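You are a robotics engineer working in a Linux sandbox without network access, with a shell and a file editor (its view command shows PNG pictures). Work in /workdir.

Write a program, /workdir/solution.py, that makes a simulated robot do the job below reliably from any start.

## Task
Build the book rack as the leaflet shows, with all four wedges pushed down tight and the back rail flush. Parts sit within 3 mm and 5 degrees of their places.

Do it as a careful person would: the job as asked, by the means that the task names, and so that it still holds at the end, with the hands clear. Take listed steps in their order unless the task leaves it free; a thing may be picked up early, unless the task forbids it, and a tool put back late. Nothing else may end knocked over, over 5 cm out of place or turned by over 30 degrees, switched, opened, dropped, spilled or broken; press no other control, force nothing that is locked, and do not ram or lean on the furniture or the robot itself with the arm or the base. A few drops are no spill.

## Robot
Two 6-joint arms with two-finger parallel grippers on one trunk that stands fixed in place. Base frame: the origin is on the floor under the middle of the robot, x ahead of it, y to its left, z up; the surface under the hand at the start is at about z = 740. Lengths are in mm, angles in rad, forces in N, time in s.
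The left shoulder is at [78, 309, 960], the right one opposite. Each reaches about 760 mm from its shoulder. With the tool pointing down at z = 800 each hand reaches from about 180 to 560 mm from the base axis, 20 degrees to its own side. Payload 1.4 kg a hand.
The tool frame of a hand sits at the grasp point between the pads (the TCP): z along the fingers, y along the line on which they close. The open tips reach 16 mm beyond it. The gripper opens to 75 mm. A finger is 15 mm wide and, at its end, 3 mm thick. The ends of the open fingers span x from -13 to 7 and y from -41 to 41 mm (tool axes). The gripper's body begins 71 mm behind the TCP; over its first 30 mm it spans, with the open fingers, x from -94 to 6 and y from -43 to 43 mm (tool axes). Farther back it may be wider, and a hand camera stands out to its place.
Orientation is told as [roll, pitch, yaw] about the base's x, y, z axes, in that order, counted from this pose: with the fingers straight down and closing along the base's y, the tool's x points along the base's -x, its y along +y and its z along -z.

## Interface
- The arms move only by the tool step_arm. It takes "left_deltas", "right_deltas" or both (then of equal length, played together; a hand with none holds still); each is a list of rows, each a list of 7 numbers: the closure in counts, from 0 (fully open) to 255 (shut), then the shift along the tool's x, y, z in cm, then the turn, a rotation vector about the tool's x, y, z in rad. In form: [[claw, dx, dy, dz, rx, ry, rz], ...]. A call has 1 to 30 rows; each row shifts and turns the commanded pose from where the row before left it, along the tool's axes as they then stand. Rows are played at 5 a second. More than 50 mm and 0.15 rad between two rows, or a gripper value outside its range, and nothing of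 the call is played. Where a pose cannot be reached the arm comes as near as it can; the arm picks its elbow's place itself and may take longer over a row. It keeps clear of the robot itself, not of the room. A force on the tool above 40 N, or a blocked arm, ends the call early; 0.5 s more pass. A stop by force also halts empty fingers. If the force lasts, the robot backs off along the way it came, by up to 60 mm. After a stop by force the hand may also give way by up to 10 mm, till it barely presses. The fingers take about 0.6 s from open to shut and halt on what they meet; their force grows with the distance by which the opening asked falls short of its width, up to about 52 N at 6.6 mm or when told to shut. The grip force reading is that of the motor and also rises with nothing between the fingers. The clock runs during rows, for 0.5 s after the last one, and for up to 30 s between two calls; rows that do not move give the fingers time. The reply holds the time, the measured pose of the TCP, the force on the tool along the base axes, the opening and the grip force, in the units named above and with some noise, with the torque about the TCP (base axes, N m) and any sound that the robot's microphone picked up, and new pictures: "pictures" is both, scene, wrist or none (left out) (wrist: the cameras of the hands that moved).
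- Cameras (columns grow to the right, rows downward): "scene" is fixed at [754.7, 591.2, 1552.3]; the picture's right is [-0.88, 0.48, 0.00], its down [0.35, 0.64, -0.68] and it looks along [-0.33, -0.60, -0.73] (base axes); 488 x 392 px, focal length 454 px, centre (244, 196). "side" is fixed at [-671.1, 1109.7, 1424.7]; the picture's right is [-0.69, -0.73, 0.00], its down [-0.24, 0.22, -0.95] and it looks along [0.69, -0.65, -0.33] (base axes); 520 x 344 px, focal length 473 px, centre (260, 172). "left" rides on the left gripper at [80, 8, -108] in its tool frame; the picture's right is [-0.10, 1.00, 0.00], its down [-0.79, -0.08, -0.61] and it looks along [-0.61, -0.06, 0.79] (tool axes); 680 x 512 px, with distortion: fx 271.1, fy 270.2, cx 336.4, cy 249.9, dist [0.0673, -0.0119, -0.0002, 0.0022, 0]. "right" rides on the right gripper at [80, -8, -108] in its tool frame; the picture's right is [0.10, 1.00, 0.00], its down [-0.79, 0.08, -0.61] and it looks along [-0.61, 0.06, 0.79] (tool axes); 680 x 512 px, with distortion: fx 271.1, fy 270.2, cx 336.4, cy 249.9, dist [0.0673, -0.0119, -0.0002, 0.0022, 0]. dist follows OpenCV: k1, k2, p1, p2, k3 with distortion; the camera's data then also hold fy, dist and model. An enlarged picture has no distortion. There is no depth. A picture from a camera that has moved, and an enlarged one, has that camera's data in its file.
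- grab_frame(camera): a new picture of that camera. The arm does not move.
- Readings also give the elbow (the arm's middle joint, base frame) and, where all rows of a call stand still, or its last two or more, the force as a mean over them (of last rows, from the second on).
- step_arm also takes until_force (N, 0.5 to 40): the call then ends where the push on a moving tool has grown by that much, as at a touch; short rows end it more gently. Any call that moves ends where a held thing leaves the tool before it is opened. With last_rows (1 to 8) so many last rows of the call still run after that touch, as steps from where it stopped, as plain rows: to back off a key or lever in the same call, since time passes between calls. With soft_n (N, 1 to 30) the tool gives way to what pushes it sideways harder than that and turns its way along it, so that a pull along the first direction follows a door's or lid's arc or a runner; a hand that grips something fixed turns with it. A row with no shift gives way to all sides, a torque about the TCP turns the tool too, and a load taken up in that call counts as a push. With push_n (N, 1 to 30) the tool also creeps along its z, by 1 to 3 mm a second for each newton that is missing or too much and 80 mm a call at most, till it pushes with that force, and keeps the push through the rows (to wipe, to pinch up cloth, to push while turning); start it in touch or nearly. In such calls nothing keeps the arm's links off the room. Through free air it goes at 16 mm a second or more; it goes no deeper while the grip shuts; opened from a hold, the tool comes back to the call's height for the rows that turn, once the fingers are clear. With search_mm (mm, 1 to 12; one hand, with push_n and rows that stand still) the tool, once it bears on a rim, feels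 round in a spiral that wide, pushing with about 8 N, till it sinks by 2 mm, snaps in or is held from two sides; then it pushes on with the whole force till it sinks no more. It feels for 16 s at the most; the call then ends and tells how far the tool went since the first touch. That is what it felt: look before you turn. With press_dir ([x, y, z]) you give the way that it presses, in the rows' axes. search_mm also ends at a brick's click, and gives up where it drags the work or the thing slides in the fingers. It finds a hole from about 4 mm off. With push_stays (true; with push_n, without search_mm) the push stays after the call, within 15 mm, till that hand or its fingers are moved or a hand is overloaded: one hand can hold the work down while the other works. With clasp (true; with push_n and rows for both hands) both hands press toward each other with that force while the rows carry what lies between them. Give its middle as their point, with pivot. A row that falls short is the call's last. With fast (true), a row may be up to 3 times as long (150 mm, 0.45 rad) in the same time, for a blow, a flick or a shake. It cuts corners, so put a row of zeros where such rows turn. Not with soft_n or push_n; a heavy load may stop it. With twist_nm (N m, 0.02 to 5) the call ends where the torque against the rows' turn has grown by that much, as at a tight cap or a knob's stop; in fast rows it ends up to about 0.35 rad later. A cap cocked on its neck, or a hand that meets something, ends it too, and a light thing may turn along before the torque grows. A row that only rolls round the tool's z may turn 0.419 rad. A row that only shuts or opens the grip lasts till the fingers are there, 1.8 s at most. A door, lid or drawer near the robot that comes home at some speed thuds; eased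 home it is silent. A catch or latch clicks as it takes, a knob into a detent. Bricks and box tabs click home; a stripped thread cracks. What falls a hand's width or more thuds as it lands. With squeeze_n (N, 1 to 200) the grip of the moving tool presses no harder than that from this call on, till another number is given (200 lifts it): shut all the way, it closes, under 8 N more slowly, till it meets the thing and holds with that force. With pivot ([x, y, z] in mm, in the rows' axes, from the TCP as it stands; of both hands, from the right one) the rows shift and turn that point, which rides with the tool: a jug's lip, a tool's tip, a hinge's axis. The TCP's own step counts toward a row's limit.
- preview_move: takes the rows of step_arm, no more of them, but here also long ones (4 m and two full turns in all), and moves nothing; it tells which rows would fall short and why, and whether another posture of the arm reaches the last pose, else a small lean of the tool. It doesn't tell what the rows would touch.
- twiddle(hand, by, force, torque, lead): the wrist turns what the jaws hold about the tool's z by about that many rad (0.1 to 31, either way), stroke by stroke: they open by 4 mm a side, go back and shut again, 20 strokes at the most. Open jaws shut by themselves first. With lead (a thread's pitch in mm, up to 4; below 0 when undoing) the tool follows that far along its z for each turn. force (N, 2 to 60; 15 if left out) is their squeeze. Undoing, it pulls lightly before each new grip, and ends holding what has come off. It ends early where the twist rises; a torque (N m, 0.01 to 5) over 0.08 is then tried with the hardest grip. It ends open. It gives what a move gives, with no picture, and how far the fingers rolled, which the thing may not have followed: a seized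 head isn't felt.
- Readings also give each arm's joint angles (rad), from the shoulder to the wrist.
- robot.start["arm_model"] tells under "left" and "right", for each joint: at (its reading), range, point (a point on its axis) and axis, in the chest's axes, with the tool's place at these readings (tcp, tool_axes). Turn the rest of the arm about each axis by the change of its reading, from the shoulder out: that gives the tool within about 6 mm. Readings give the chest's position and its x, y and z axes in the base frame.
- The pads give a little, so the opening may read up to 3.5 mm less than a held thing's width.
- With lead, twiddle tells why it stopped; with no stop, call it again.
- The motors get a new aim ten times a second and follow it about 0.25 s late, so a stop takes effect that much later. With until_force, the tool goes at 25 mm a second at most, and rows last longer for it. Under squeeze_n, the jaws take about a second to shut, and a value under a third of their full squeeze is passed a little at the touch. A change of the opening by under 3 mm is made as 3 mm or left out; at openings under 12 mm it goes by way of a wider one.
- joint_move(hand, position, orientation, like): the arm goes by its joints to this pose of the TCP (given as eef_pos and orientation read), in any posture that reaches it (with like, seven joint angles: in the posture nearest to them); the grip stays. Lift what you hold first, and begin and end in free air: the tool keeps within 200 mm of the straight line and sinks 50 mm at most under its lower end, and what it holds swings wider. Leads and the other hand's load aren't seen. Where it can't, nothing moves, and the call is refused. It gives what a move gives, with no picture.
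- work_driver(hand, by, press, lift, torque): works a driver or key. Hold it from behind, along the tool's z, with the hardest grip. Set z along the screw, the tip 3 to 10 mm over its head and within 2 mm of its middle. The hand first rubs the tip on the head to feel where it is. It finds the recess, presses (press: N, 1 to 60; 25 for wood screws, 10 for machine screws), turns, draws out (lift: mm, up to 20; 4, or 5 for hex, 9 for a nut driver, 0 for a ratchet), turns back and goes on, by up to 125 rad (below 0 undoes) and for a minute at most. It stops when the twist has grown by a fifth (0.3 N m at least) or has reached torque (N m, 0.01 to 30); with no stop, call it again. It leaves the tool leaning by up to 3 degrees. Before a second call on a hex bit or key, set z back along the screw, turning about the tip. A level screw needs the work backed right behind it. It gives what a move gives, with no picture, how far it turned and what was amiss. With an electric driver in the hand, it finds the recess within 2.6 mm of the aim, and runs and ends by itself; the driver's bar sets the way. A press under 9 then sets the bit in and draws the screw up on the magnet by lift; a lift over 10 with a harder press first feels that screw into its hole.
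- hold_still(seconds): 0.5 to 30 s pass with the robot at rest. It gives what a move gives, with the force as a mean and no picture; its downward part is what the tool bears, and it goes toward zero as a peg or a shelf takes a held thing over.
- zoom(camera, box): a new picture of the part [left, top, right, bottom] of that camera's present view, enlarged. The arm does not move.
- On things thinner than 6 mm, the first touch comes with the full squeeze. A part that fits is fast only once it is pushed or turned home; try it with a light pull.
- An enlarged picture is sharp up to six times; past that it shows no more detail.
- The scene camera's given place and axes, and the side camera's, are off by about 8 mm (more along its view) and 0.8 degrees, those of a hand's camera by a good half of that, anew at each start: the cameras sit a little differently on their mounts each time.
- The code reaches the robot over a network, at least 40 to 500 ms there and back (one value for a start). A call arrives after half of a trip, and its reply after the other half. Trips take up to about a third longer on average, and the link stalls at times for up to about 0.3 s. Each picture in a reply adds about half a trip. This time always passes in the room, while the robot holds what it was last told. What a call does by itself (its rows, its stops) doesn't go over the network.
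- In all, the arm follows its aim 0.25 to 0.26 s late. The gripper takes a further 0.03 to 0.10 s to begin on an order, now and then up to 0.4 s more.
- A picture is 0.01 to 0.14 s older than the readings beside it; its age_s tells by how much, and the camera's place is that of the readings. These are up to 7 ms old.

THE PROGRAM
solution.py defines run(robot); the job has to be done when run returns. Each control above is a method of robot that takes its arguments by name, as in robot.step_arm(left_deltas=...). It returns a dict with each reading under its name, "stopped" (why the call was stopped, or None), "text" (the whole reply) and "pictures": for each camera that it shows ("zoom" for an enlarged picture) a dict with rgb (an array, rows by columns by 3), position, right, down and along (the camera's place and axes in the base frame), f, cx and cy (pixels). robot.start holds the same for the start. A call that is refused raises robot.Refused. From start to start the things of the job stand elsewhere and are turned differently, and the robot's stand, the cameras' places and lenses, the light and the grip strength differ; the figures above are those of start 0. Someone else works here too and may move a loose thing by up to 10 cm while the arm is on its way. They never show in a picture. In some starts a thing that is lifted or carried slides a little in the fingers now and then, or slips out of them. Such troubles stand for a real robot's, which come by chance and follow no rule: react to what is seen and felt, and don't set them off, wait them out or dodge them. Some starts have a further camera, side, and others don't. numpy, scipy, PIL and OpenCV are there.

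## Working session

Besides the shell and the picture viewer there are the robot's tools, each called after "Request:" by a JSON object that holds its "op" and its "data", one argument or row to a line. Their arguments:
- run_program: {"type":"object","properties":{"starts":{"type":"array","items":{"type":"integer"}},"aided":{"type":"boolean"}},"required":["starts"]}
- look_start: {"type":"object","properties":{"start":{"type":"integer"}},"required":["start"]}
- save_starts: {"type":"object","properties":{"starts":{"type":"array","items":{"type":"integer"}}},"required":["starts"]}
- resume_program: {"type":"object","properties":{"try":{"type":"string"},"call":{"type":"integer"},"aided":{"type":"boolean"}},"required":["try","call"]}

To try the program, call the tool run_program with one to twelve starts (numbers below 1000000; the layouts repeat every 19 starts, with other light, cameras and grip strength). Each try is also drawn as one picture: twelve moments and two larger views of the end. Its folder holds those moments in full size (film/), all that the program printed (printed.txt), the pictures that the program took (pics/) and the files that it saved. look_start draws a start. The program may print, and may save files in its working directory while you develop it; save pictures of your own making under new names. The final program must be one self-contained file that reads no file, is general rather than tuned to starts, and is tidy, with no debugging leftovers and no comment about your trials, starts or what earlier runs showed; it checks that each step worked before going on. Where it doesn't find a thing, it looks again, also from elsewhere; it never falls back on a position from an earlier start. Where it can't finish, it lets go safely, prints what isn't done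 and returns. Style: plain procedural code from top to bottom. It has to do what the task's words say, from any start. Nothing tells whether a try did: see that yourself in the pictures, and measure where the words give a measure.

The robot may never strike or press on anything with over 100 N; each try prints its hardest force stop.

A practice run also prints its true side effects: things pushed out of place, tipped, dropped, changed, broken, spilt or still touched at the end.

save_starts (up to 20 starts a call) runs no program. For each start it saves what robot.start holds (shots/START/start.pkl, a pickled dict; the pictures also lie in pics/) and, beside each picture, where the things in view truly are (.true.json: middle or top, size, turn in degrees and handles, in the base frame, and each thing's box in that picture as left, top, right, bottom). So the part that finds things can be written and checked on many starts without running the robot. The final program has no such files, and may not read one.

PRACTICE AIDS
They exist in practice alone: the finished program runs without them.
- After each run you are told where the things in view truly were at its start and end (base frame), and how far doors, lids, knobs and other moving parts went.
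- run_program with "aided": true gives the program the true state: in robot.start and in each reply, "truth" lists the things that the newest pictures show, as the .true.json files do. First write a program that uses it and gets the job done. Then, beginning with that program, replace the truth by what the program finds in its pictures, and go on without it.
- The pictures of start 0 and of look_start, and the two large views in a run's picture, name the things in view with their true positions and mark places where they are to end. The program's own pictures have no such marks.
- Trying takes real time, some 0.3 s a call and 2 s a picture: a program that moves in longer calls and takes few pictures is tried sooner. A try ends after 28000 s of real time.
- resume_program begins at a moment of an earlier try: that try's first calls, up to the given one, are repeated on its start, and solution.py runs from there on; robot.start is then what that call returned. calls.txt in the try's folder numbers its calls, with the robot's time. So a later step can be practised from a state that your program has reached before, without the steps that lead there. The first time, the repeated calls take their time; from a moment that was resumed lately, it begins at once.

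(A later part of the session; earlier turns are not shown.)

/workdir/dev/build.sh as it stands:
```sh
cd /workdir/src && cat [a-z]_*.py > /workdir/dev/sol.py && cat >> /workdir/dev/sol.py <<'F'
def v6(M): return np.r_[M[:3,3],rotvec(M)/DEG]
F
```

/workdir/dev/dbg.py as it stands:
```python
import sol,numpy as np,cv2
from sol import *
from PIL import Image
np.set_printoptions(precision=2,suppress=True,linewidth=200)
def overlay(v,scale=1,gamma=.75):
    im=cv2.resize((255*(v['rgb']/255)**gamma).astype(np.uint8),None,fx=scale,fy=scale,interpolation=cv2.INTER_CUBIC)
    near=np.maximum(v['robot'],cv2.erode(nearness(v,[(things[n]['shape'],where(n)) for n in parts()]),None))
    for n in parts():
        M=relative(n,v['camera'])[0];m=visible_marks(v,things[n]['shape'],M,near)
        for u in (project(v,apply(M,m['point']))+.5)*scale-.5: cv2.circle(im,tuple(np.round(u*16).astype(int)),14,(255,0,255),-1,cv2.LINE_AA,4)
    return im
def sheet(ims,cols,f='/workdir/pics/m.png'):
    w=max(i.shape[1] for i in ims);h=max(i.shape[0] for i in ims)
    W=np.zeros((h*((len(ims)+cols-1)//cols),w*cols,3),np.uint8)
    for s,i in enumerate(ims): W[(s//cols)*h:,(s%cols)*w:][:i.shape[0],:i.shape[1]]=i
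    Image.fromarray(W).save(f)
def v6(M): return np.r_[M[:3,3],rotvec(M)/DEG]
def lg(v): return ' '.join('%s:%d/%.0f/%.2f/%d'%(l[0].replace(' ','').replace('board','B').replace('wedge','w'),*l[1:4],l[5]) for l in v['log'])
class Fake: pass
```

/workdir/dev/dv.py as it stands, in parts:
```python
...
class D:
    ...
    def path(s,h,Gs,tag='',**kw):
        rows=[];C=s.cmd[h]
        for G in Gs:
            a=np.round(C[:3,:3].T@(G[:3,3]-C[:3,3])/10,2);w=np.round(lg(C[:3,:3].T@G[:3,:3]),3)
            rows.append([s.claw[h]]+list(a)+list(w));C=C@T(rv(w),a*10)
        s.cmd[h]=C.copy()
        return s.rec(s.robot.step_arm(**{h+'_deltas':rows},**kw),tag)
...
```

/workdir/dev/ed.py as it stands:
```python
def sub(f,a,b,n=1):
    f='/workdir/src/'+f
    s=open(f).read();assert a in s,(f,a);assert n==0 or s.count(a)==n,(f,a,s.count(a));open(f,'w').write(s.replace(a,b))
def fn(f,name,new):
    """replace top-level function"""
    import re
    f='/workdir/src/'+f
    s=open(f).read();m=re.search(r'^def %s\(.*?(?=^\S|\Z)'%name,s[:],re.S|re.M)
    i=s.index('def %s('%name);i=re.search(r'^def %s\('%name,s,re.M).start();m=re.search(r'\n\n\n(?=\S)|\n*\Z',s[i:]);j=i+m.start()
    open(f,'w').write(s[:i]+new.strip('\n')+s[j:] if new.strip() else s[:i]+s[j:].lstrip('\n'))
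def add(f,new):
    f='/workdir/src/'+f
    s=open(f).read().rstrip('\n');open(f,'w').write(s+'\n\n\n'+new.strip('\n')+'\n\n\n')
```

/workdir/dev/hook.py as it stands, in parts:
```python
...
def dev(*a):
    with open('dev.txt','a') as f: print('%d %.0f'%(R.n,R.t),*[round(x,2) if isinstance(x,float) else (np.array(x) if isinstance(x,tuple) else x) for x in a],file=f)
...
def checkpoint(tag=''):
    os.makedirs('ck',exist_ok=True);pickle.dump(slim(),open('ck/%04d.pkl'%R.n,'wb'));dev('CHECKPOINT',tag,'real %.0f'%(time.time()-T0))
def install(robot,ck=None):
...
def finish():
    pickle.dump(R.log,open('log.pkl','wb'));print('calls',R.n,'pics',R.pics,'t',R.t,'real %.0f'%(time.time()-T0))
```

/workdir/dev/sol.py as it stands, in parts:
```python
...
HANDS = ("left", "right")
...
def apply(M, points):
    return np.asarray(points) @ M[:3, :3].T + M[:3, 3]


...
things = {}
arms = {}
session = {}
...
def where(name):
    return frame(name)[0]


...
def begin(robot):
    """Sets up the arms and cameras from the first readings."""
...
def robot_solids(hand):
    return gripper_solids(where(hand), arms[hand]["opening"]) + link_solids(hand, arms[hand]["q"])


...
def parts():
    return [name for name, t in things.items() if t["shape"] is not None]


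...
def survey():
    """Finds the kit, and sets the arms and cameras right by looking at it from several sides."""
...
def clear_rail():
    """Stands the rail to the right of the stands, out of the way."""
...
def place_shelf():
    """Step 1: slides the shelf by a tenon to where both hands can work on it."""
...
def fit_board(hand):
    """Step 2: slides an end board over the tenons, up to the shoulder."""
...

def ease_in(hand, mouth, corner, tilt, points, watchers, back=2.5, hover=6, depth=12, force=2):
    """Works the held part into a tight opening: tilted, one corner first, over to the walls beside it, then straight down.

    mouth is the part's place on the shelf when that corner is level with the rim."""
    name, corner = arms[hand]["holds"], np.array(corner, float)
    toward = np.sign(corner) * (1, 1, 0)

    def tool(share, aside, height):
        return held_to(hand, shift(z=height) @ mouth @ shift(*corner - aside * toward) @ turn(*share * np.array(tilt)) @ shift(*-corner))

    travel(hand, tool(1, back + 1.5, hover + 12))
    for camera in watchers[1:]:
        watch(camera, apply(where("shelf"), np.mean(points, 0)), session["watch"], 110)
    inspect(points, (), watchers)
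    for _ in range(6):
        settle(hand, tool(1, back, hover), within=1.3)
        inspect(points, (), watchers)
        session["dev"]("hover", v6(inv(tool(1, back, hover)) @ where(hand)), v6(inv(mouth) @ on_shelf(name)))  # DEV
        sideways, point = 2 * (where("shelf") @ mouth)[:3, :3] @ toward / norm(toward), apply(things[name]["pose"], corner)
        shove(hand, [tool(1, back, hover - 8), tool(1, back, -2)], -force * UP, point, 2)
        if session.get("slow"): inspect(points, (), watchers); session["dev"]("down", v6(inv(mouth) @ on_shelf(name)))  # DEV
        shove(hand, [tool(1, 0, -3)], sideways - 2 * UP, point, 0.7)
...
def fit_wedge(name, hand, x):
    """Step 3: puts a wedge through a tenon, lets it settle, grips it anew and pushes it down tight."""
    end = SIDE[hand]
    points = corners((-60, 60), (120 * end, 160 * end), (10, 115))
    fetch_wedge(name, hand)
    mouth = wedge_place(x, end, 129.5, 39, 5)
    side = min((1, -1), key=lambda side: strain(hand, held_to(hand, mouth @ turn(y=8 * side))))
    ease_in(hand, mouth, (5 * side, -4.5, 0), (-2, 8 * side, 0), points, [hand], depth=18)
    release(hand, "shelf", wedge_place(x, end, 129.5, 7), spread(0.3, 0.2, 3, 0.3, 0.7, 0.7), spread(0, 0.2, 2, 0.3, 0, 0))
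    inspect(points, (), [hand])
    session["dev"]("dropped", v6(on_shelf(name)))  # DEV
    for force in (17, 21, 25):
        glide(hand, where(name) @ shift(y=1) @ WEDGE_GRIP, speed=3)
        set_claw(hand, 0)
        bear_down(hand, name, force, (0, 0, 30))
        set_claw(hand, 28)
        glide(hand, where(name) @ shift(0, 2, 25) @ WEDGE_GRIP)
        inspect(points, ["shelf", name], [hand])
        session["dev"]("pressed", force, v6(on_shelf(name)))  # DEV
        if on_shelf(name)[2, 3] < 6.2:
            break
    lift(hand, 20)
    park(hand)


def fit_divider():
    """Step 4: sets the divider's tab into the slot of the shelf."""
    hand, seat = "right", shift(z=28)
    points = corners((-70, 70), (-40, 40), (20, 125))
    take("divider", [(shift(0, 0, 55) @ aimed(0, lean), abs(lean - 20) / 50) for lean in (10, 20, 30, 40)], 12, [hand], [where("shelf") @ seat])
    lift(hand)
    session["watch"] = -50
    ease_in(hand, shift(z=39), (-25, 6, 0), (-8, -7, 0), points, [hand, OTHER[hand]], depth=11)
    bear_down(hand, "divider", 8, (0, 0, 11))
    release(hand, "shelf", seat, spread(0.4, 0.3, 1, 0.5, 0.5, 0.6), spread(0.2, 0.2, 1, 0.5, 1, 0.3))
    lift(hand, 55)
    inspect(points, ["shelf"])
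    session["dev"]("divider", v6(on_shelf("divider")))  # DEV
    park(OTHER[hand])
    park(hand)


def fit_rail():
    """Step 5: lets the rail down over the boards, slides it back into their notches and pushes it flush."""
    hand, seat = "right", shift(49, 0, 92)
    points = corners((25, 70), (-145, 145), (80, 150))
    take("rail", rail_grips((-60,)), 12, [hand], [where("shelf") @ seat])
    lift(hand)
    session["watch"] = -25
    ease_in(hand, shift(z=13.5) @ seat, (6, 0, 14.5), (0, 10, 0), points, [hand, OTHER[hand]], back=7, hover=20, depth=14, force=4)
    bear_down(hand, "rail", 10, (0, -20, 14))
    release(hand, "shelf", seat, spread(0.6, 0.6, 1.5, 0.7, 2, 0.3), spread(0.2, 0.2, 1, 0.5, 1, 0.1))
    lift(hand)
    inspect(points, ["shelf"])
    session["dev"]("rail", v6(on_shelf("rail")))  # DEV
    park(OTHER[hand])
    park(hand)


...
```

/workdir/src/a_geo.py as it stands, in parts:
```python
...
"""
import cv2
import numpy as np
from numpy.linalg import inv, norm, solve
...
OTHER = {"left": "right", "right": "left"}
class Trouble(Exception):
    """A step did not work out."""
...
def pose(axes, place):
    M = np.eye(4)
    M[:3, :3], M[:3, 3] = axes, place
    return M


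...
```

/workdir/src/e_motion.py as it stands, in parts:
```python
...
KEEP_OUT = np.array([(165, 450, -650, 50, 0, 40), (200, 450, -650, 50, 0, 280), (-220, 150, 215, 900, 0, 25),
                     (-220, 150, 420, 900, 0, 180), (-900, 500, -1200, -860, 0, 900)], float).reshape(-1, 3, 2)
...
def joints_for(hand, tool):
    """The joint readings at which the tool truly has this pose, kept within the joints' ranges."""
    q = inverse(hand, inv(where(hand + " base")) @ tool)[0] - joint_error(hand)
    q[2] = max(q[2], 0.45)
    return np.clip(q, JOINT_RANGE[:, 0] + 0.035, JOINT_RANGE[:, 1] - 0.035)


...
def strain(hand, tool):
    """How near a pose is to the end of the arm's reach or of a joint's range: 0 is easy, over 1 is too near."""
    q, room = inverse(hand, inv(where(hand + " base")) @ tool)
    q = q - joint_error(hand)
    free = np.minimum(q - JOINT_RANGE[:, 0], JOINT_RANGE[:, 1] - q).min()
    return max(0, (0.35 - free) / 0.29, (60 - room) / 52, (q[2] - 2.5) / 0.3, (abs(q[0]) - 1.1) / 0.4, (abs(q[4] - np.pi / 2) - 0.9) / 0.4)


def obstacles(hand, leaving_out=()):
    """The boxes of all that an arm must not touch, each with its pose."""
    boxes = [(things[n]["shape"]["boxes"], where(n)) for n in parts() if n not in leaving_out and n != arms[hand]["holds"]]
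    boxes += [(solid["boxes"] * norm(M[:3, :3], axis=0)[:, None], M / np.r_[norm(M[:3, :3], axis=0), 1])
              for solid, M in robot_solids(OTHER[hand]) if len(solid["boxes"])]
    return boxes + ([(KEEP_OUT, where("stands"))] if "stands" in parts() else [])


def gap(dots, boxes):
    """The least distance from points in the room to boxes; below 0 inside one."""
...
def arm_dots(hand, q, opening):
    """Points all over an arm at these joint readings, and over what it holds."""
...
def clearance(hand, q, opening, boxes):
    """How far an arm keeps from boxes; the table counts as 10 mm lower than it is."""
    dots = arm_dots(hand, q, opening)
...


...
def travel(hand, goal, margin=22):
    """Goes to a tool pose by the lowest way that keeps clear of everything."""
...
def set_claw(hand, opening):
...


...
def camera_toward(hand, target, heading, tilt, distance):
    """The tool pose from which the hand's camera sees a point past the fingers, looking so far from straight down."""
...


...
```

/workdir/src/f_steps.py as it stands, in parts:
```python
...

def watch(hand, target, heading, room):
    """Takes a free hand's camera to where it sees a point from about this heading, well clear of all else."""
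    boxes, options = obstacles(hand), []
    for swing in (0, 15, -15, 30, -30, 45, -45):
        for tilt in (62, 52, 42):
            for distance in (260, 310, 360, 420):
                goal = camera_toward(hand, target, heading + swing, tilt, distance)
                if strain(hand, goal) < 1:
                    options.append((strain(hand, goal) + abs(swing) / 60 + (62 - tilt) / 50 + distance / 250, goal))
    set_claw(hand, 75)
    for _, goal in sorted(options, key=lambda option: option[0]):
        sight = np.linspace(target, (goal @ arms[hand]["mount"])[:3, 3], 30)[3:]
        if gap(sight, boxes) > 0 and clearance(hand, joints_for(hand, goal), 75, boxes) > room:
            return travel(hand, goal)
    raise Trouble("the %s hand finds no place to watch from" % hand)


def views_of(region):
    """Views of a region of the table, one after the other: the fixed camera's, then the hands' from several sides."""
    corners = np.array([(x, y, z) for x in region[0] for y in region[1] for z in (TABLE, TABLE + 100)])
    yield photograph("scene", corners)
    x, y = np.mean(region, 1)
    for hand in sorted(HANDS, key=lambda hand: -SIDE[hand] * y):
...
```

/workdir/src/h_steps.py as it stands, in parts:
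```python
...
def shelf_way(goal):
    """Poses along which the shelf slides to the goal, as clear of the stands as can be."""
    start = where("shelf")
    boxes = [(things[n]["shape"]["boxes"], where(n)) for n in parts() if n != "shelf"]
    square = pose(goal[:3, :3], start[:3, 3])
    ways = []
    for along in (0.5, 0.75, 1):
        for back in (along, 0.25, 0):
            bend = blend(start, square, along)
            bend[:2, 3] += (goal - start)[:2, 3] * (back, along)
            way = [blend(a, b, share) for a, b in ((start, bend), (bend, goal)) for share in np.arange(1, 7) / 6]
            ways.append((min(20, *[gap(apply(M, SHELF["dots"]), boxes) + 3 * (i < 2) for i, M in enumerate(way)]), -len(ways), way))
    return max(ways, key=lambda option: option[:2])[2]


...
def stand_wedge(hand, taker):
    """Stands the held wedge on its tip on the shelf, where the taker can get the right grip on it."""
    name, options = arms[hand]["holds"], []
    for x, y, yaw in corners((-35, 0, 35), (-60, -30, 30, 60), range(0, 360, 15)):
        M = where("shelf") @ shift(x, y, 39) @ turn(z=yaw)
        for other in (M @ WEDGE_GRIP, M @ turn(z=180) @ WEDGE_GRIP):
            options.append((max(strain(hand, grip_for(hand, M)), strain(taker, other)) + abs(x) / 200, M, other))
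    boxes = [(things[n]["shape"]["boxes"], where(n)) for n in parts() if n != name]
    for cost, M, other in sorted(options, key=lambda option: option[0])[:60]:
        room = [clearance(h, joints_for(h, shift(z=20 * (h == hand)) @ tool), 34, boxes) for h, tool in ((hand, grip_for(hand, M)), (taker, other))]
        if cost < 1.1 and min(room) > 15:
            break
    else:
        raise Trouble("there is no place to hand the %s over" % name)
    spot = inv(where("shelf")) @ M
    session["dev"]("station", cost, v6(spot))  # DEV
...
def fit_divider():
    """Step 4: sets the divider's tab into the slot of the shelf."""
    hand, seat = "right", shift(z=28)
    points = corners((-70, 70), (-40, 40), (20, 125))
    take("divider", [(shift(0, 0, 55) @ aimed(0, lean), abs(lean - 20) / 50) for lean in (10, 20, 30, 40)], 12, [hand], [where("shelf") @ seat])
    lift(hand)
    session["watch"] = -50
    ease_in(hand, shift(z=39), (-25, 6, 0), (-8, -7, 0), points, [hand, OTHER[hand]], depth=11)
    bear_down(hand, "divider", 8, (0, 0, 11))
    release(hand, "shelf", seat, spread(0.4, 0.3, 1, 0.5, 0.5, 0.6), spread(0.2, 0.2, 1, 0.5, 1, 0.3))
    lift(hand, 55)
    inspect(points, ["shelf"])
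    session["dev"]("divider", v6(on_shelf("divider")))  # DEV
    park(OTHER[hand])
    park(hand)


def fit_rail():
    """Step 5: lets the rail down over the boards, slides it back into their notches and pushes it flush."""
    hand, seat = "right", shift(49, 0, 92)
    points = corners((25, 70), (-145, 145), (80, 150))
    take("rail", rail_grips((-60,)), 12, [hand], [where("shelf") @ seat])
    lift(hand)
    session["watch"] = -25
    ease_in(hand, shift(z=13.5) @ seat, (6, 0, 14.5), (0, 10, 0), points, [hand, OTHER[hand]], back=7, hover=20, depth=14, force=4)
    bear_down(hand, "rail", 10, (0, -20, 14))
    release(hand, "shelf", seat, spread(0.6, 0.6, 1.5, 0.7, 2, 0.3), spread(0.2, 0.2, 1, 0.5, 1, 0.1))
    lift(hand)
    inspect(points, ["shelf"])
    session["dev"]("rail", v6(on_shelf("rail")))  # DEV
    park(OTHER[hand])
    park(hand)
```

```bash
cd /workdir; cat > /tmp/e.py <<'F'
import sys;sys.path.insert(0,'/workdir/dev')
from ed import *
fn('e_motion.py','obstacles','''
def part_boxes(leaving_out=()):
    return [(things[n]["shape"]["boxes"], where(n)) for n in parts() if n not in leaving_out]


def arm_boxes(hand):
    return [(solid["boxes"] * norm(M[:3, :3], axis=0)[:, None], M / np.r_[norm(M[:3, :3], axis=0), 1])
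            for solid, M in robot_solids(hand) if len(solid["boxes"])]


def obstacles(hand, leaving_out=()):
    """The boxes of all that an arm must not touch, each with its pose."""
    boxes = part_boxes([*leaving_out, arms[hand]["holds"]]) + arm_boxes(OTHER[hand])
    return boxes + ([(KEEP_OUT, where("stands"))] if "stands" in parts() else [])
''')
fn('f_steps.py','watch','''
def watch(hand, target, heading, room):
    """Takes a free hand's camera to where it sees a point from about this heading, leaving the other arm so much room."""
    options, best = [], (np.inf, None)
    for swing, tilt, distance in product((0, 15, -15, 30, -30, 45, -45), (62, 52, 42), (260, 310, 360, 420)):
        goal = camera_toward(hand, target, heading + swing, tilt, distance)
        if strain(hand, goal) < 1:
            options.append((strain(hand, goal) + abs(swing) / 60 + (62 - tilt) / 50 + distance / 250, goal))
    boxes, blinds = obstacles(hand), obstacles(hand, [arms[OTHER[hand]]["holds"]])
    for cost, goal in sorted(options, key=lambda option: option[0]):
        if cost > best[0]:
            break
        q, sight = joints_for(hand, goal), np.linspace(target, (goal @ arms[hand]["mount"])[:3, 3], 30)[3:]
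        spare = gap(arm_dots(hand, q, 75), arm_boxes(OTHER[hand]))
        cost += max(0, room - spare) / 20 + 2 * (gap(sight, blinds) < 0)
        if cost < best[0] and spare > 80 and clearance(hand, q, 75, boxes) > 40:
            best = cost, goal
    if best[1] is None:
        raise Trouble("the %s hand finds no place to watch from" % hand)
    set_claw(hand, 75)
    travel(hand, best[1])
''')
sub('a_geo.py','import cv2\n','from itertools import product\n\nimport cv2\n')
sub('h_steps.py','boxes = [(things[n]["shape"]["boxes"], where(n)) for n in parts() if n != "shelf"]','boxes = part_boxes(["shelf"])')
sub('h_steps.py','boxes = [(things[n]["shape"]["boxes"], where(n)) for n in parts() if n != name]','boxes = part_boxes([name])')
sub('h_steps.py','session["watch"] = -50','session["watch"] = -60')
sub('h_steps.py','session["watch"] = -25','session["watch"] = -45')
F
python3 /tmp/e.py && sh dev/build.sh
```

```text
(no output)
```

Request:
{"op": "resume_program", "data": {
  "try": "023_start16",
  "call": 322
}}

```text
start 16: the program ran to its end; ended at 934 s after 89 calls; force stops 0; side effects: none; picture: runs/026_start16/film.png
truly, at the start (base frame, mm): maple shelf middle [544.0, -61.0, 759.0], turned 108.0 degrees; walnut end board middle [515.0, 255.0, 806.0], turned -90.0 degrees; walnut end board middle [515.0, -315.0, 806.0], turned -90.0 degrees; cherry wedge middle [340.0, 260.0, 782.0], turned -90.0 degrees; cherry wedge middle [340.0, 210.0, 782.0], turned -90.0 degrees; cherry wedge middle [340.0, 160.0, 782.0], turned -90.0 degrees; cherry wedge middle [340.0, 110.0, 782.0], turned -90.0 degrees; cherry divider middle [515.0, -385.0, 793.0], turned -90.0 degrees; notched back rail middle [315.0, -62.0, 754.0], turned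 -74.0 degrees; cherry cap middle [370.0, 490.0, 749.0], turned -90.0 degrees; cherry cap middle [425.0, 490.0, 749.0], turned -90.0 degrees; cherry cap middle [480.0, 490.0, 749.0], turned -90.0 degrees
truly, at the end (base frame, mm): maple shelf middle [352.0, -121.0, 759.0], turned 89.0 degrees; walnut end board middle [354.0, -4.0, 800.0], turned -91.0 degrees; walnut end board middle [351.0, -238.0, 800.0], turned -91.0 degrees; cherry wedge middle [382.0, -254.0, 784.0], turned 89.0 degrees; cherry wedge middle [319.0, -253.0, 784.0], turned -91.0 degrees; cherry wedge middle [386.0, 11.0, 784.0], turned -91.0 degrees; cherry wedge middle [322.0, 12.0, 784.0], turned -91.0 degrees; cherry divider middle [353.0, -121.0, 814.0], turned -91.0 degrees; notched back rail middle [401.0, -122.0, 846.0], turned -91.0 degrees; grooved post middle [370.0, 730.0, 826.0], turned 180.0 degrees; notched strip middle [370.0, 600.0, 748.0], turned -90.0 degrees; cherry cap middle [370.0, 490.0, 749.0], turned -90.0 degrees; grooved post middle [435.0, 730.0, 826.0], turned 90.0 degrees; notched strip middle [425.0, 600.0, 748.0], turned -90.0 degrees; cherry cap middle [425.0, 490.0, 749.0], turned -90.0 degrees; notched strip middle [480.0, 600.0, 748.0], turned -90.0 degrees
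calls 411 pics 32 t 934.2 real 282
```

```bash
cd /workdir; grep -v ' see \| settle ' runs/026_start16/dev.txt | cut -c1-220
```

```text
322 0 grip divider 0.0 right 0
330 770 grasp error [-0.74 -0.21 -1.68 -0.09 -0.19 -0.22]
331 772 closed 11.1 [-0.84 -0.13 -1.63 -0.05 -0.25 -0.12]
342 797 hover [-0.06 -1.09  1.3   0.29  0.1   0.08] [ 2.75 -3.72  8.89 -8.24 -6.91 -0.18]
345 800 down [ 0.05 -4.76  1.5  -8.74 -5.69 -0.2 ]
348 804 wall [-0.3  -0.78  1.27 -8.41 -7.72  0.31]
351 810 straight [ 0.15  0.06 -8.48  0.6   0.23  0.11]
354 813 in [  0.41  -0.3  -10.42  -0.07  -0.11   0.46]
356 818 bear 8 [2.5, 1.0, 7.2]
362 824 divider [ 0.6  -0.34 28.43  0.06 -0.14  0.3 ]
365 838 CHECKPOINT divider real 133
365 838 grip rail 0.2 right 0
373 856 grasp error [-1.3   0.01 -0.85 -0.2  -0.23 -0.46]
374 858 closed 11.5 [-1.21 -0.18 -0.89 -0.2  -0.23 -0.46]
387 888 hover [ 0.3   0.84 -0.89  0.06  0.51 -0.29] [-10.32  -1.04  21.59  -0.49   9.81   0.28]
390 893 down [-12.57   0.21   1.78  -0.01  10.61  -0.13]
393 897 wall [-3.66 -0.11 -1.9   0.33 10.49  0.11]
396 903 straight [-0.87  0.16 -8.64  0.19  0.55  0.19]
399 906 in [ -0.66  -0.01 -12.51   0.29  -0.89   0.12]
401 911 bear 10 [3.1, 0.5, 9.8]
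408 919 rail [48.67  0.05 92.82  0.19 -1.54  0.16]
411 934 CHECKPOINT rail real 282
```

View /workdir/runs/026_start16/film.png

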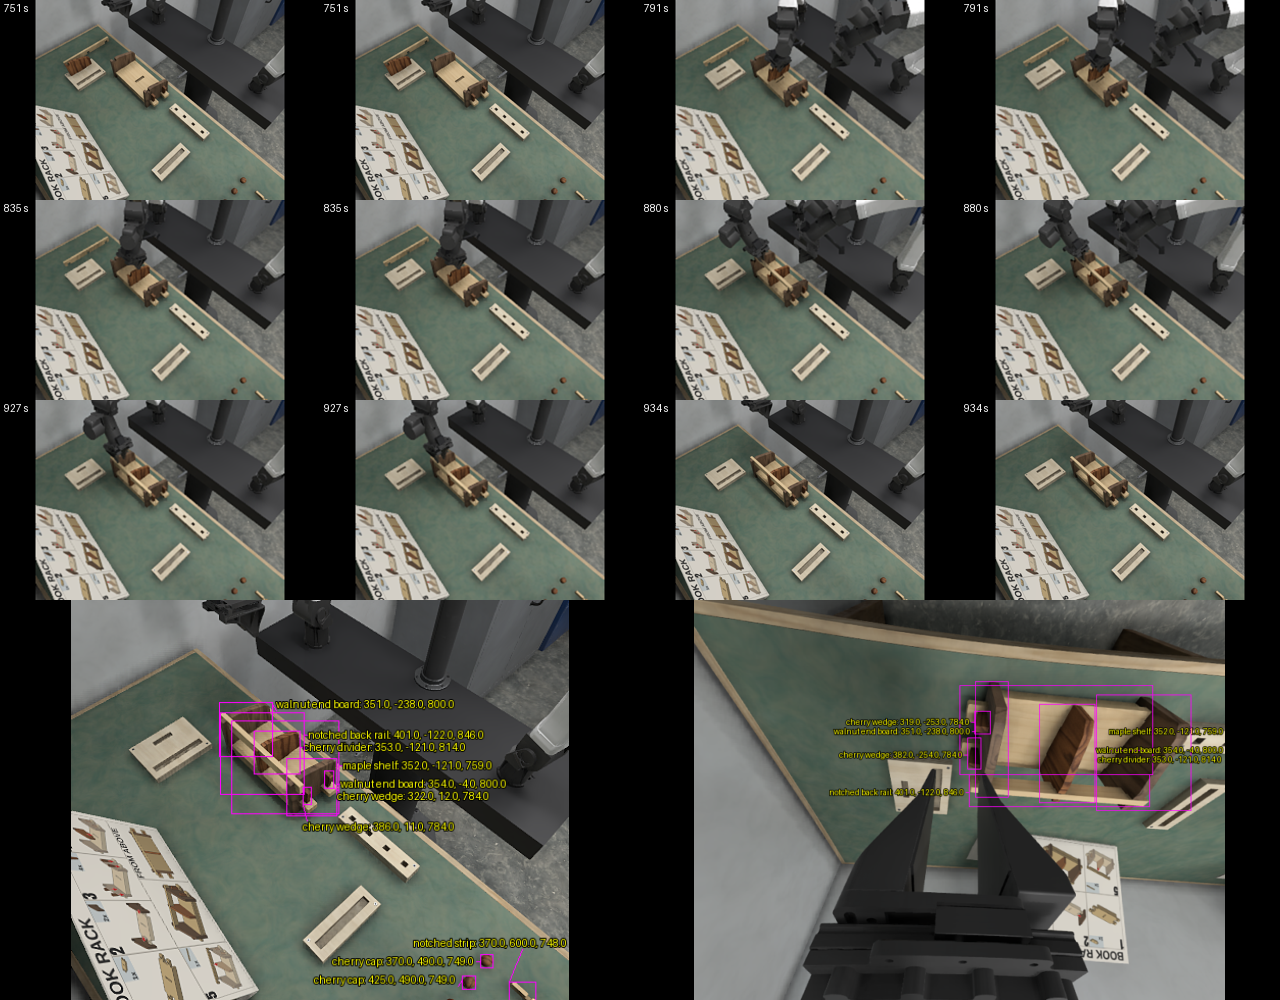

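```bash
cd /workdir; cat > /tmp/e.py <<'F'
import sys;sys.path.insert(0,'/workdir/dev')
from ed import *
sub('h_steps.py','def ease_in(hand, mouth, corner, tilt, points, watchers, back=2.5','def ease_in(hand, mouth, corner, tilt, points, heading=None, back=2.5')
sub('h_steps.py','''    for camera in watchers[1:]:
        watch(camera, apply(where("shelf"), np.mean(points, 0)), session["watch"], 110)
''','''    watchers = [hand]
    if heading is not None:
        watchers.append(OTHER[hand])
        watch(OTHER[hand], apply(where("shelf"), np.mean(points, 0)), heading, 120)
''')
sub('h_steps.py','points, [hand], depth=18)','points, depth=18)')
sub('h_steps.py','    session["watch"] = -60\n','')
sub('h_steps.py','    session["watch"] = -45\n','')
sub('h_steps.py','points, [hand, OTHER[hand]], depth=11)','points, -60, depth=11)')
sub('h_steps.py','points, [hand, OTHER[hand]], back=7','points, -45, back=7')
sub('h_steps.py','''    mouth is the part's place on the shelf when that corner is level with the rim."""''','''    mouth is the part's place on the shelf when that corner is level with the rim. With a heading, the other hand watches from there."""''')
F
python3 /tmp/e.py && sh dev/build.sh
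cat > solution.py <<'F'
import sys
sys.path.insert(0,'/workdir/dev')
import sol,hook,traceback
from sol import *
from hook import dev
def run(robot):
    R=hook.install(robot)
    try:
        begin(R);survey();hook.checkpoint('survey')
        clear_rail();hook.checkpoint('rail cleared')
        place_shelf();hook.checkpoint('shelf')
        for h in HANDS: fit_board(h);hook.checkpoint(h+' board')
        for n,h,x in(('wedge 4','right',32),('wedge 3','right',-32),('wedge 2','left',32),('wedge 1','left',-32)):
            fit_wedge(n,h,x);hook.checkpoint(n)
        fit_divider();hook.checkpoint('divider')
        fit_rail();hook.checkpoint('rail')
    except Trouble as e: print(e);dev('TROUBLE',e)
    finally: hook.finish()
F
free -m
```

```text
               total        used        free      shared  buff/cache   available
Mem:            3984         355        3538          13         310        3629
Swap:              0           0           0
```

Request:
{"op": "run_program", "data": {
  "starts": [95,99,100,104,110,102]
}}

```text
start 95: the program ran to its end; ended at 923 s after 423 calls; force stops 0; side effects: none; picture: runs/027_start95/film.png
truly, at the start (base frame, mm): maple shelf middle [577.0, -40.0, 759.0], turned 57.0 degrees; walnut end board middle [565.0, 255.0, 806.0], turned -90.0 degrees; walnut end board middle [565.0, -315.0, 806.0], turned -90.0 degrees; cherry wedge middle [390.0, 260.0, 782.0], turned -90.0 degrees; cherry wedge middle [390.0, 210.0, 782.0], turned -90.0 degrees; cherry wedge middle [390.0, 160.0, 782.0], turned -90.0 degrees; cherry wedge middle [390.0, 110.0, 782.0], turned -90.0 degrees; cherry divider middle [565.0, -385.0, 793.0], turned -90.0 degrees; notched back rail middle [377.0, -312.0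, 754.0], turned -108.0 degrees
truly, at the end (base frame, mm): maple shelf middle [402.0, -125.0, 759.0], turned 90.0 degrees; walnut end board middle [402.0, -7.0, 800.0], turned -90.0 degrees; walnut end board middle [403.0, -242.0, 800.0], turned -90.0 degrees; cherry wedge middle [434.0, -257.0, 783.0], turned 90.0 degrees; cherry wedge middle [370.0, -257.0, 784.0], turned -90.0 degrees; cherry wedge middle [433.0, 8.0, 783.0], turned -90.0 degrees; cherry wedge middle [369.0, 7.0, 783.0], turned -90.0 degrees; cherry divider middle [402.0, -125.0, 814.0], turned -90.0 degrees; notched back rail middle [450.0, -124.0, 846.0], turned -90.0 degrees; grooved post middle [420.0, 730.0, 826.0], turned 180.0 degrees; notched strip middle [420.0, 600.0, 748.0], turned -90.0 degrees; cherry cap middle [420.0, 490.0, 749.0], turned -90.0 degrees; grooved post middle [485.0, 730.0, 826.0], turned 90.0 degrees; notched strip middle [475.0, 600.0, 748.0], turned -90.0 degrees; cherry cap middle [475.0, 490.0, 749.0], turned -90.0 degrees
calls 423 pics 107 t 923.0 real 1422

start 99: the program ran to its end; ended at 946 s after 442 calls; force stops 0; side effects: none; picture: runs/027_start99/film.png
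truly, at the start (base frame, mm): maple shelf middle [474.0, -95.0, 759.0], turned -99.0 degrees; walnut end board middle [515.0, 255.0, 806.0], turned -90.0 degrees; walnut end board middle [515.0, -315.0, 806.0], turned -90.0 degrees; cherry wedge middle [340.0, 260.0, 782.0], turned -90.0 degrees; cherry wedge middle [340.0, 210.0, 782.0], turned -90.0 degrees; cherry wedge middle [340.0, 160.0, 782.0], turned -90.0 degrees; cherry wedge middle [340.0, 110.0, 782.0], turned -90.0 degrees; cherry divider middle [515.0, -385.0, 793.0], turned -90.0 degrees; notched back rail middle [600.0, -39.0, 754.0], turned 92.0 degrees; cherry cap middle [370.0, 490.0, 749.0], turned -90.0 degrees; cherry cap middle [425.0, 490.0, 749.0], turned -90.0 degrees
truly, at the end (base frame, mm): maple shelf middle [357.0, -126.0, 759.0], turned -88.0 degrees; walnut end board middle [352.0, -9.0, 800.0], turned -88.0 degrees; walnut end board middle [360.0, -244.0, 800.0], turned -88.0 degrees; cherry wedge middle [393.0, -258.0, 784.0], turned 92.0 degrees; cherry wedge middle [329.0, -260.0, 784.0], turned -88.0 degrees; cherry wedge middle [384.0, 7.0, 784.0], turned -88.0 degrees; cherry wedge middle [320.0, 5.0, 783.0], turned -88.0 degrees; cherry divider middle [357.0, -126.0, 814.0], turned -89.0 degrees; notched back rail middle [404.0, -125.0, 846.0], turned 92.0 degrees; grooved post middle [370.0, 730.0, 826.0], turned 180.0 degrees; notched strip middle [370.0, 600.0, 748.0], turned -90.0 degrees; cherry cap middle [370.0, 490.0, 749.0], turned -90.0 degrees; grooved post middle [435.0, 730.0, 826.0], turned 90.0 degrees; notched strip middle [425.0, 600.0, 748.0], turned -90.0 degrees; cherry cap middle [425.0, 490.0, 749.0], turned -90.0 degrees
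calls 442 pics 123 t 945.9 real 1468

start 100: the program ran to its end; ended at 184 s after 75 calls; force stops 0; side effects: none; picture: runs/027_start100/film.png
truly, at the start (base frame, mm): maple shelf middle [525.0, 115.0, 759.0], turned 72.0 degrees; walnut end board middle [565.0, 305.0, 806.0], turned -90.0 degrees; walnut end board middle [565.0, -265.0, 806.0], turned -90.0 degrees; cherry wedge middle [390.0, 310.0, 782.0], turned -90.0 degrees; cherry wedge middle [390.0, 260.0, 782.0], turned -90.0 degrees; cherry wedge middle [390.0, 210.0, 782.0], turned -90.0 degrees; cherry wedge middle [390.0, 160.0, 782.0], turned -90.0 degrees; cherry divider middle [565.0, -335.0, 793.0], turned -90.0 degrees; notched back rail middle [393.0, -200.0, 754.0], turned 57.0 degrees
truly, at the end (base frame, mm): maple shelf middle [395.0, -69.0, 759.0], turned 90.0 degrees; walnut end board middle [566.0, 295.0, 806.0], turned -90.0 degrees; walnut end board middle [565.0, -265.0, 806.0], turned -90.0 degrees; cherry wedge middle [390.0, 310.0, 782.0], turned -90.0 degrees; cherry wedge middle [390.0, 260.0, 782.0], turned -90.0 degrees; cherry wedge middle [390.0, 210.0, 782.0], turned -90.0 degrees; cherry wedge middle [390.0, 160.0, 782.0], turned -90.0 degrees; cherry divider middle [565.0, -335.0, 793.0], turned -90.0 degrees; notched back rail middle [464.0, -427.0, 754.0], turned 0.0 degrees; cherry cap middle [585.0, 540.0, 749.0], turned -90.0 degrees; cherry cap middle [530.0, 540.0, 749.0], turned -90.0 degrees; cherry cap middle [475.0, 540.0, 749.0], turned -90.0 degrees; cherry cap middle [420.0, 540.0, 749.0], turned -90.0 degrees; notched strip middle [585.0, 650.0, 748.0], turned -90.0 degrees; book rack leaflet middle [823.0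, 35.0, 873.0], turned -95.0 degrees
the left board is not in its place
calls 75 pics 20 t 183.3 real 225

start 104: the program ran to its end; ended at 1217 s after 471 calls; force stops 0; side effects: none; picture: runs/027_start104/film.png
truly, at the start (base frame, mm): maple shelf middle [565.0, 182.0, 759.0], turned 134.0 degrees; walnut end board middle [565.0, 355.0, 806.0], turned -90.0 degrees; walnut end board middle [565.0, -215.0, 806.0], turned -90.0 degrees; cherry wedge middle [390.0, 360.0, 782.0], turned -90.0 degrees; cherry wedge middle [390.0, 310.0, 782.0], turned -90.0 degrees; cherry wedge middle [390.0, 260.0, 782.0], turned -90.0 degrees; cherry wedge middle [390.0, 210.0, 782.0], turned -90.0 degrees; cherry divider middle [565.0, -285.0, 793.0], turned -90.0 degrees; notched back rail middle [404.0, -173.0, 754.0], turned 78.0 degrees
truly, at the end (base frame, mm): maple shelf middle [404.0, -48.0, 760.0], turned 90.0 degrees; walnut end board middle [406.0, 70.0, 800.0], turned -90.0 degrees; walnut end board middle [404.0, -164.0, 800.0], turned -90.0 degrees; cherry wedge middle [435.0, -180.0, 784.0], turned -90.0 degrees; cherry wedge middle [371.0, -180.0, 784.0], turned -90.0 degrees; cherry wedge middle [438.0, 84.0, 784.0], turned -90.0 degrees; cherry wedge middle [373.0, 85.0, 784.0], turned -90.0 degrees; cherry divider middle [405.0, -48.0, 815.0], turned -90.0 degrees; notched back rail middle [453.0, -48.0, 853.0], turned 90.0 degrees; cherry cap middle [420.0, 590.0, 749.0], turned -90.0 degrees; notched strip middle [420.0, 700.0, 748.0], turned -90.0 degrees; grooved post middle [420.0, 830.0, 826.0], turned -180.0 degrees
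calls 471 pics 120 t 1216.4 real 1841

start 110: the program ran to its end; ended at 992 s after 422 calls; force stops 0; side effects: none; picture: runs/027_start110/film.png
truly, at the start (base frame, mm): maple shelf middle [465.0, 176.0, 759.0], turned 87.0 degrees; walnut end board middle [515.0, 355.0, 806.0], turned -90.0 degrees; walnut end board middle [515.0, -215.0, 806.0], turned -90.0 degrees; cherry wedge middle [340.0, 360.0, 782.0], turned -90.0 degrees; cherry wedge middle [340.0, 310.0, 782.0], turned -90.0 degrees; cherry wedge middle [340.0, 260.0, 782.0], turned -90.0 degrees; cherry wedge middle [340.0, 210.0, 782.0], turned -90.0 degrees; cherry divider middle [515.0, -285.0, 793.0], turned -90.0 degrees; notched back rail middle [333.0, -169.0, 754.0], turned 107.0 degrees; book rack leaflet middle [696.0, 104.0, 873.0], turned -83.0 degrees
truly, at the end (base frame, mm): maple shelf middle [350.0, -27.0, 759.0], turned 89.0 degrees; walnut end board middle [351.0, 90.0, 800.0], turned -91.0 degrees; walnut end board middle [348.0, -145.0, 800.0], turned -91.0 degrees; cherry wedge middle [380.0, -160.0, 784.0], turned 89.0 degrees; cherry wedge middle [315.0, -159.0, 784.0], turned -91.0 degrees; cherry wedge middle [383.0, 105.0, 784.0], turned -91.0 degrees; cherry wedge middle [319.0, 105.0, 784.0], turned -91.0 degrees; cherry divider middle [350.0, -27.0, 814.0], turned -90.0 degrees; notched back rail middle [398.0, -28.0, 846.0], turned 89.0 degrees; notched strip middle [370.0, 700.0, 748.0], turned -90.0 degrees; grooved post middle [370.0, 830.0, 826.0], turned 180.0 degrees; notched strip middle [425.0, 700.0, 748.0], turned -90.0 degrees; grooved post middle [435.0, 830.0, 826.0], turned 90.0 degrees
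calls 422 pics 109 t 991.4 real 1493

start 102: the program ran to its end; ended at 36 s after 12 calls; force stops 0; side effects: none; picture: runs/027_start102/film.png
truly, at the start (base frame, mm): maple shelf middle [532.0, 233.0, 759.0], turned 109.0 degrees; walnut end board middle [515.0, 455.0, 806.0], turned -90.0 degrees; walnut end board middle [515.0, -115.0, 806.0], turned -90.0 degrees; cherry wedge middle [340.0, 460.0, 782.0], turned -90.0 degrees; cherry wedge middle [340.0, 410.0, 782.0], turned -90.0 degrees; cherry wedge middle [340.0, 360.0, 782.0], turned -90.0 degrees; cherry wedge middle [340.0, 310.0, 782.0], turned -90.0 degrees; cherry divider middle [515.0, -185.0, 793.0], turned -90.0 degrees; notched back rail middle [339.0, -31.0, 754.0], turned 110.0 degrees
truly, at the end (base frame, mm): maple shelf middle [532.0, 233.0, 759.0], turned 109.0 degrees; walnut end board middle [515.0, 455.0, 806.0], turned -90.0 degrees; walnut end board middle [515.0, -115.0, 806.0], turned -90.0 degrees; cherry wedge middle [340.0, 460.0, 782.0], turned -90.0 degrees; cherry wedge middle [340.0, 410.0, 782.0], turned -90.0 degrees; cherry wedge middle [340.0, 360.0, 782.0], turned -90.0 degrees; cherry wedge middle [340.0, 310.0, 782.0], turned -90.0 degrees; cherry divider middle [515.0, -185.0, 793.0], turned -90.0 degrees; notched back rail middle [339.0, -31.0, 754.0], turned 110.0 degrees
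the left hand was stopped on its way
calls 12 pics 4 t 35.6 real 35
```

```bash
cd /workdir; cat runs/027_start102/dev.txt | cut -c1-250; cat runs/027_start102/calls.txt | cut -c1-200; echo; tail -22 runs/027_start100/dev.txt | cut -c1-250; echo; grep -v ' see \| settle ' runs/027_start104/dev.txt | cut -c1-150 | tail -32
```

```text
3 12 see scene camera 
3 12 see scene camera 
5 18 see left camera 
5 18 see left camera 
7 23 see left camera 
7 23 see left camera 
10 31 see left camera 
10 31 see left camera 
11 35 SHORT ["row 14 (row 14: the arm would meet the robot's body; short by 3.0 mm and 0.017 rad)"]
12 36 TROUBLE the left hand was stopped on its way
1 7.5 s step_arm
2 11.8 s step_arm
3 11.9 s grab_frame
4 18.1 s step_arm
5 18.1 s grab_frame
6 22.7 s step_arm
7 22.8 s grab_frame
8 30.1 s step_arm
9 30.8 s step_arm
10 30.9 s grab_frame
11 34.8 s step_arm
12 35.6 s joint_move

42 109 shelf off 224.54 17.85
42 109 grip shelf 0.0 right 0
45 117 see right camera shelf:233/4/0.93/2 stands:33/0/0.95/3 leftB:45/0/0.63/3 leftB:45/1/0.69/5 leftB:45/3/0.86/13 MOVED:0/0/0.00/0
46 121 settle right [ 0.1  -0.16  0.33 -0.1   0.13  0.05] [1.34 0.16]
47 121 see right camera shelf:219/3/0.97/2 stands:27/0/1.00/1 leftB:26/0/0.89/9
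48 124 grasp error [-0.19 -0.51 -1.81 -0.13 -0.01  0.1 ]
49 126 closed 27.7 [-0.5  -0.64 -1.88 -0.09 -0.    0.05]
55 138 dragged [-5.1   1.81  0.4   0.57  0.36  0.53]
59 143 see right camera shelf:220/12/1.00/3 stands:88/3/1.00/5 w1:12/0/0.87/1
60 149 shelf off 5.59 0.32
60 149 CHECKPOINT shelf real 177
60 149 grip left board 0.0 left 0
64 161 see left camera leftB:83/10/0.51/6 leftB:83/12/0.49/5 leftB:83/26/0.48/5 stands:41/2/0.00/0
65 165 settle left [-0.41  2.11  1.07 -2.48  5.6  -1.18] [32.8   5.79]
66 168 settle left [-0.21  2.32  0.38 -1.69  6.18 -1.42] [32.41  6.39]
67 171 settle left [-0.3   2.36  0.66 -2.04  5.5  -1.41] [32.48  5.74]
68 171 see left camera leftB:66/6/0.22/1 leftB:66/9/0.54/5 leftB:66/26/0.58/0 MOVED:0/0/0.00/0 stands:42/3/0.00/0
69 174 grasp error [-22.64 -28.67 -38.31   6.51  -2.6   -1.01]
70 176 closed 0.0 [ 3.61 -3.92 -2.46  0.48  0.88 -0.71]
72 180 grip left board 0.0 left 0
75 183 see left camera leftB:105/7/0.40/6 leftB:105/10/0.41/5 leftB:105/25/0.38/4 stands:84/4/0.54/0
75 183 TROUBLE the left board is not in its place

312 809 grasp error [ 1.06 -2.55  0.6   0.43  0.08 -0.51]
313 811 closed 9.0 [ 1.01 -0.24  0.59  0.06  0.04 -0.08]
321 829 hover [ 2.2  -0.74  0.88  0.33 -0.12 -0.31] [-3.98  2.89  4.6  -2.12  8.45  0.03]
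326 840 in [ -0.47   4.16 -21.72   0.96  -0.15  -0.15]
329 845 dropped [-31.91 129.42   5.74  -4.01  -0.44  -0.26]
333 854 bear 17 [1.2, -1.6, 12.5]
338 863 pressed 17 [-31.95 129.31   3.8   -3.99  -0.38  -0.01]
341 876 CHECKPOINT wedge 1 real 1206
341 876 grip divider 0.2 right 0
347 890 grasp error [-3.42  0.85 -2.27 -0.17 -0.46 -0.25]
348 892 closed 11.2 [-3.42  0.74 -2.28 -0.21 -0.46 -0.2 ]
359 922 hover [-0.55  0.11  0.69 -0.52  0.09  0.58] [ 3.03 -1.39  9.53 -7.25 -6.92 -0.2 ]
365 935 in [  0.61  -0.05 -10.63   0.02  -0.25  -0.21]
367 942 bear 8 [0.7, 1.1, 5.7]
374 952 divider [ 0.46  0.43 28.44  0.12 -0.25  0.11]
377 969 CHECKPOINT divider real 1363
377 969 grip rail 0.2 right 0
384 987 grasp error [ 1.34  0.4  -0.39  0.02  0.1   0.28]
385 989 closed 11.3 [ 1.1   0.91 -0.39 -0.08  0.1   0.18]
399 1026 hover [ 2.29  2.21  1.57 -0.39  0.29 -0.04] [-12.41  -1.53  19.06  -0.27  10.33   0.23]
405 1042 in [-11.57  -1.1    8.91  -3.48   1.08  -0.78]
412 1061 hover [ 3.76  1.52  1.08 -0.46  0.29  0.03] [-11.79  -2.91  18.6   -0.27  10.42   0.22]
418 1076 in [-5.14 -1.07  8.74 -3.48 -0.4  -0.89]
425 1094 hover [ 2.56  1.15 -0.92 -0.07  0.08  0.07] [-10.66  -2.7   20.83  -0.09  10.09  -0.01]
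431 1110 in [-8.93 -0.86  8.52 -3.37  2.24 -1.28]
438 1127 hover [ 2.95  0.26  0.5  -0.3   0.28  0.  ] [-10.39  -2.19  18.96  -0.26  10.24   0.2 ]
444 1142 in [-0.13 -0.05 -5.72 -3.14  0.08  0.12]
452 1164 hover [ 4.    1.79  1.69 -0.5   0.25  0.37] [-12.18  -2.12  17.6   -0.25  10.62   0.05]
458 1179 in [ 0.45 -0.26 -6.14 -3.28 -0.14  0.15]
461 1189 bear 10 [-2.0, -0.4, 7.9]
468 1199 rail [48.99 -0.05 99.78 -3.25 -1.62  0.2 ]
471 1216 CHECKPOINT rail real 1841
```

```bash
cd /workdir; ls runs/027_start102/film runs/027_start100/ov | tr '\n' ' '; cat dev/mont.py dev/lg.py
```

```text
runs/027_start100/ov: 0003.jpg 0003.pkl 0004.jpg 0004.pkl 0005.jpg 0005.pkl 0007.jpg 0007.pkl 0009.jpg 0009.pkl 0011.jpg 0011.pkl 0014.jpg 0014.pkl 0016.jpg 0016.pkl 0018.jpg 0018.pkl 0022.jpg 0022.pkl 0026.jpg 0026.pkl 0031.jpg 0031.pkl 0034.jpg 0034.pkl 0041.jpg 0041.pkl 0045.jpg 0045.pkl 0047.jpg 0047.pkl 0059.jpg 0059.pkl 0064.jpg 0064.pkl 0068.jpg 0068.pkl 0075.jpg 0075.pkl  runs/027_start102/film: 00_0s.png 01_8s.png 02_8s.png 03_12s.png 04_12s.png 05_18s.png 06_18s.png 07_30s.png 08_30s.png 09_36s.png 10_36s.png 11_36s.png import sys
from PIL import Image
cols=int(sys.argv[1]);fs=sys.argv[2:]
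ims=[Image.open(f).convert('RGB') for f in fs]
w=max(i.size[0] for i in ims);h=max(i.size[1] for i in ims)
W=Image.new('RGB',(w*cols,h*((len(ims)+cols-1)//cols)))
for s,i in enumerate(ims): W.paste(i,((s%cols)*w,(s//cols)*h))
W.save('/workdir/pics/m.png')
import sys,pickle;sys.path.insert(0,'/workdir/dev')
import sol,dbg
from sol import *
L=pickle.load(open(sys.argv[1]+'/log.pkl','rb'));a,b=map(int,sys.argv[2:4])
for i,(n,k,kw,r,st) in enumerate(L):
    if a<=n<=b and k!='grab_frame':
        for h in HANDS:
            if h+'_deltas' in kw:
                c=L[i+1][4][h]['c'] if i+1<len(L) else st[h]['c']
                q=inverse(h,reading(r,h))[0]
                print(n,'%.0f'%r['t'],h,len(kw[h+'_deltas']),np.array(r[h+'_eef_pos']),'q',q/DEG,'cmd-q',(inverse(h,c)[0]-q)/DEG,np.array(r[h+'_ft_force']),r[h+'_opening'],{x:y for x,y in r.items() if not x.startswith(('left','right','chest')) and x!='t' and y})
```

```bash
cd /workdir; python3 dev/mont.py 2 runs/027_start102/ov/0003.jpg runs/027_start102/ov/0005.jpg runs/027_start100/ov/0064.jpg runs/027_start100/ov/0068.jpg; head -22 runs/027_start100/dev.txt | cut -c1-330
```

```text
3 10 see scene camera 
3 10 see scene camera stands:305/4/0.92/1
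4 10 see scene camera stands:156/0/1.00/1 leftB:84/1/0.88/1 rightB:67/0/0.90/1 divider:25/0/0.91/0 w1:16/0/0.93/0 w2:16/0/0.95/0 w3:16/1/0.91/0 w4:16/1/0.91/0
4 10 see scene camera shelf:149/3/0.89/1
5 10 see scene camera shelf:133/0/0.89/1 stands:140/0/0.98/0 leftB:73/0/0.95/1 rightB:61/0/0.88/0 divider:20/0/0.96/0 w2:16/0/0.95/0 w3:16/0/0.89/0 w4:16/0/0.91/0 w1:14/0/0.95/0
5 10 see scene camera rail:54/2/0.92/0
7 20 see left camera shelf:262/32/0.91/1 stands:141/0/0.90/19 leftB:97/0/0.89/4 rail:107/0/0.98/1 rightB:72/0/0.93/6 divider:33/0/0.88/5 w1:26/1/0.97/1 w2:22/1/0.98/0
9 24 see left camera shelf:262/3/0.95/2 stands:214/0/0.98/2 rightB:86/0/0.92/2 leftB:28/0/0.56/2 leftB:28/2/0.77/5 MOVED:0/0/0.00/0 rail:63/0/0.98/0 divider:14/0/0.92/2 w3:41/1/0.95/1 w2:37/0/0.94/1 w1:35/0/0.95/1 w4:36/1/0.96/0
11 28 see left camera shelf:370/4/0.91/3 stands:124/0/0.99/1 rail:72/0/0.97/0 rightB:31/0/0.89/1 leftB:33/2/1.00/0 w1:30/0/0.98/1 w2:21/0/0.97/1
14 40 see right camera shelf:279/35/0.80/3 shelf:279/36/0.78/3 stands:72/0/0.95/8 leftB:48/0/0.75/6 leftB:48/1/0.75/4 leftB:48/4/0.81/3 w1:22/0/0.93/2 w2:21/0/0.87/1 w3:16/0/0.96/1 w4:16/0/0.68/1
16 45 see right camera shelf:124/4/0.88/3 stands:137/1/0.96/20 rightB:58/0/0.94/9 leftB:75/0/0.44/2 leftB:75/1/0.56/10 leftB:75/3/0.75/5 MOVED:0/0/0.00/0 rail:89/0/1.00/4 divider:56/1/0.95/6 w1:25/0/0.97/4
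18 50 see right camera shelf:257/5/0.95/2 stands:59/0/0.93/3 leftB:70/0/0.74/10 leftB:70/1/0.77/6 leftB:70/3/0.80/2 w1:23/0/0.94/2 w2:18/0/0.88/2
19 56 CHECKPOINT survey real 58
19 56 grip rail 0.0 right 0
22 62 see right camera stands:126/6/1.00/0 rail:181/2/1.00/3 shelf:69/0/0.84/12 shelf:69/4/0.88/2 rightB:88/1/0.97/4
23 66 settle right [ 0.09  0.02 -0.57  0.29  0.1   0.19] [3.54 0.3 ]
24 69 settle right [ 0.14 -0.11 -0.07 -0.06  0.01  0.21] [1.58 0.21]
25 72 settle right [ 0.09 -0.49  0.32 -0.02  0.12  0.05] [1.66 0.21]
26 72 see right camera stands:122/4/1.00/0 rail:192/1/1.00/5 shelf:71/0/0.69/4 shelf:71/3/0.77/2 shelf:71/14/0.77/1 rightB:72/1/0.98/2
27 76 grasp error [ 0.29  0.19 -0.78 -0.38  0.25  0.03]
28 77 closed 11.2 [ 0.45 -0.17 -0.94 -0.36  0.14  0.09]
31 80 see right camera rail:154/4/0.97/0 stands:145/4/0.98/0 shelf:10/0/0.87/1 rightB:79/1/0.98/2 w1:10/0/0.50/0
```

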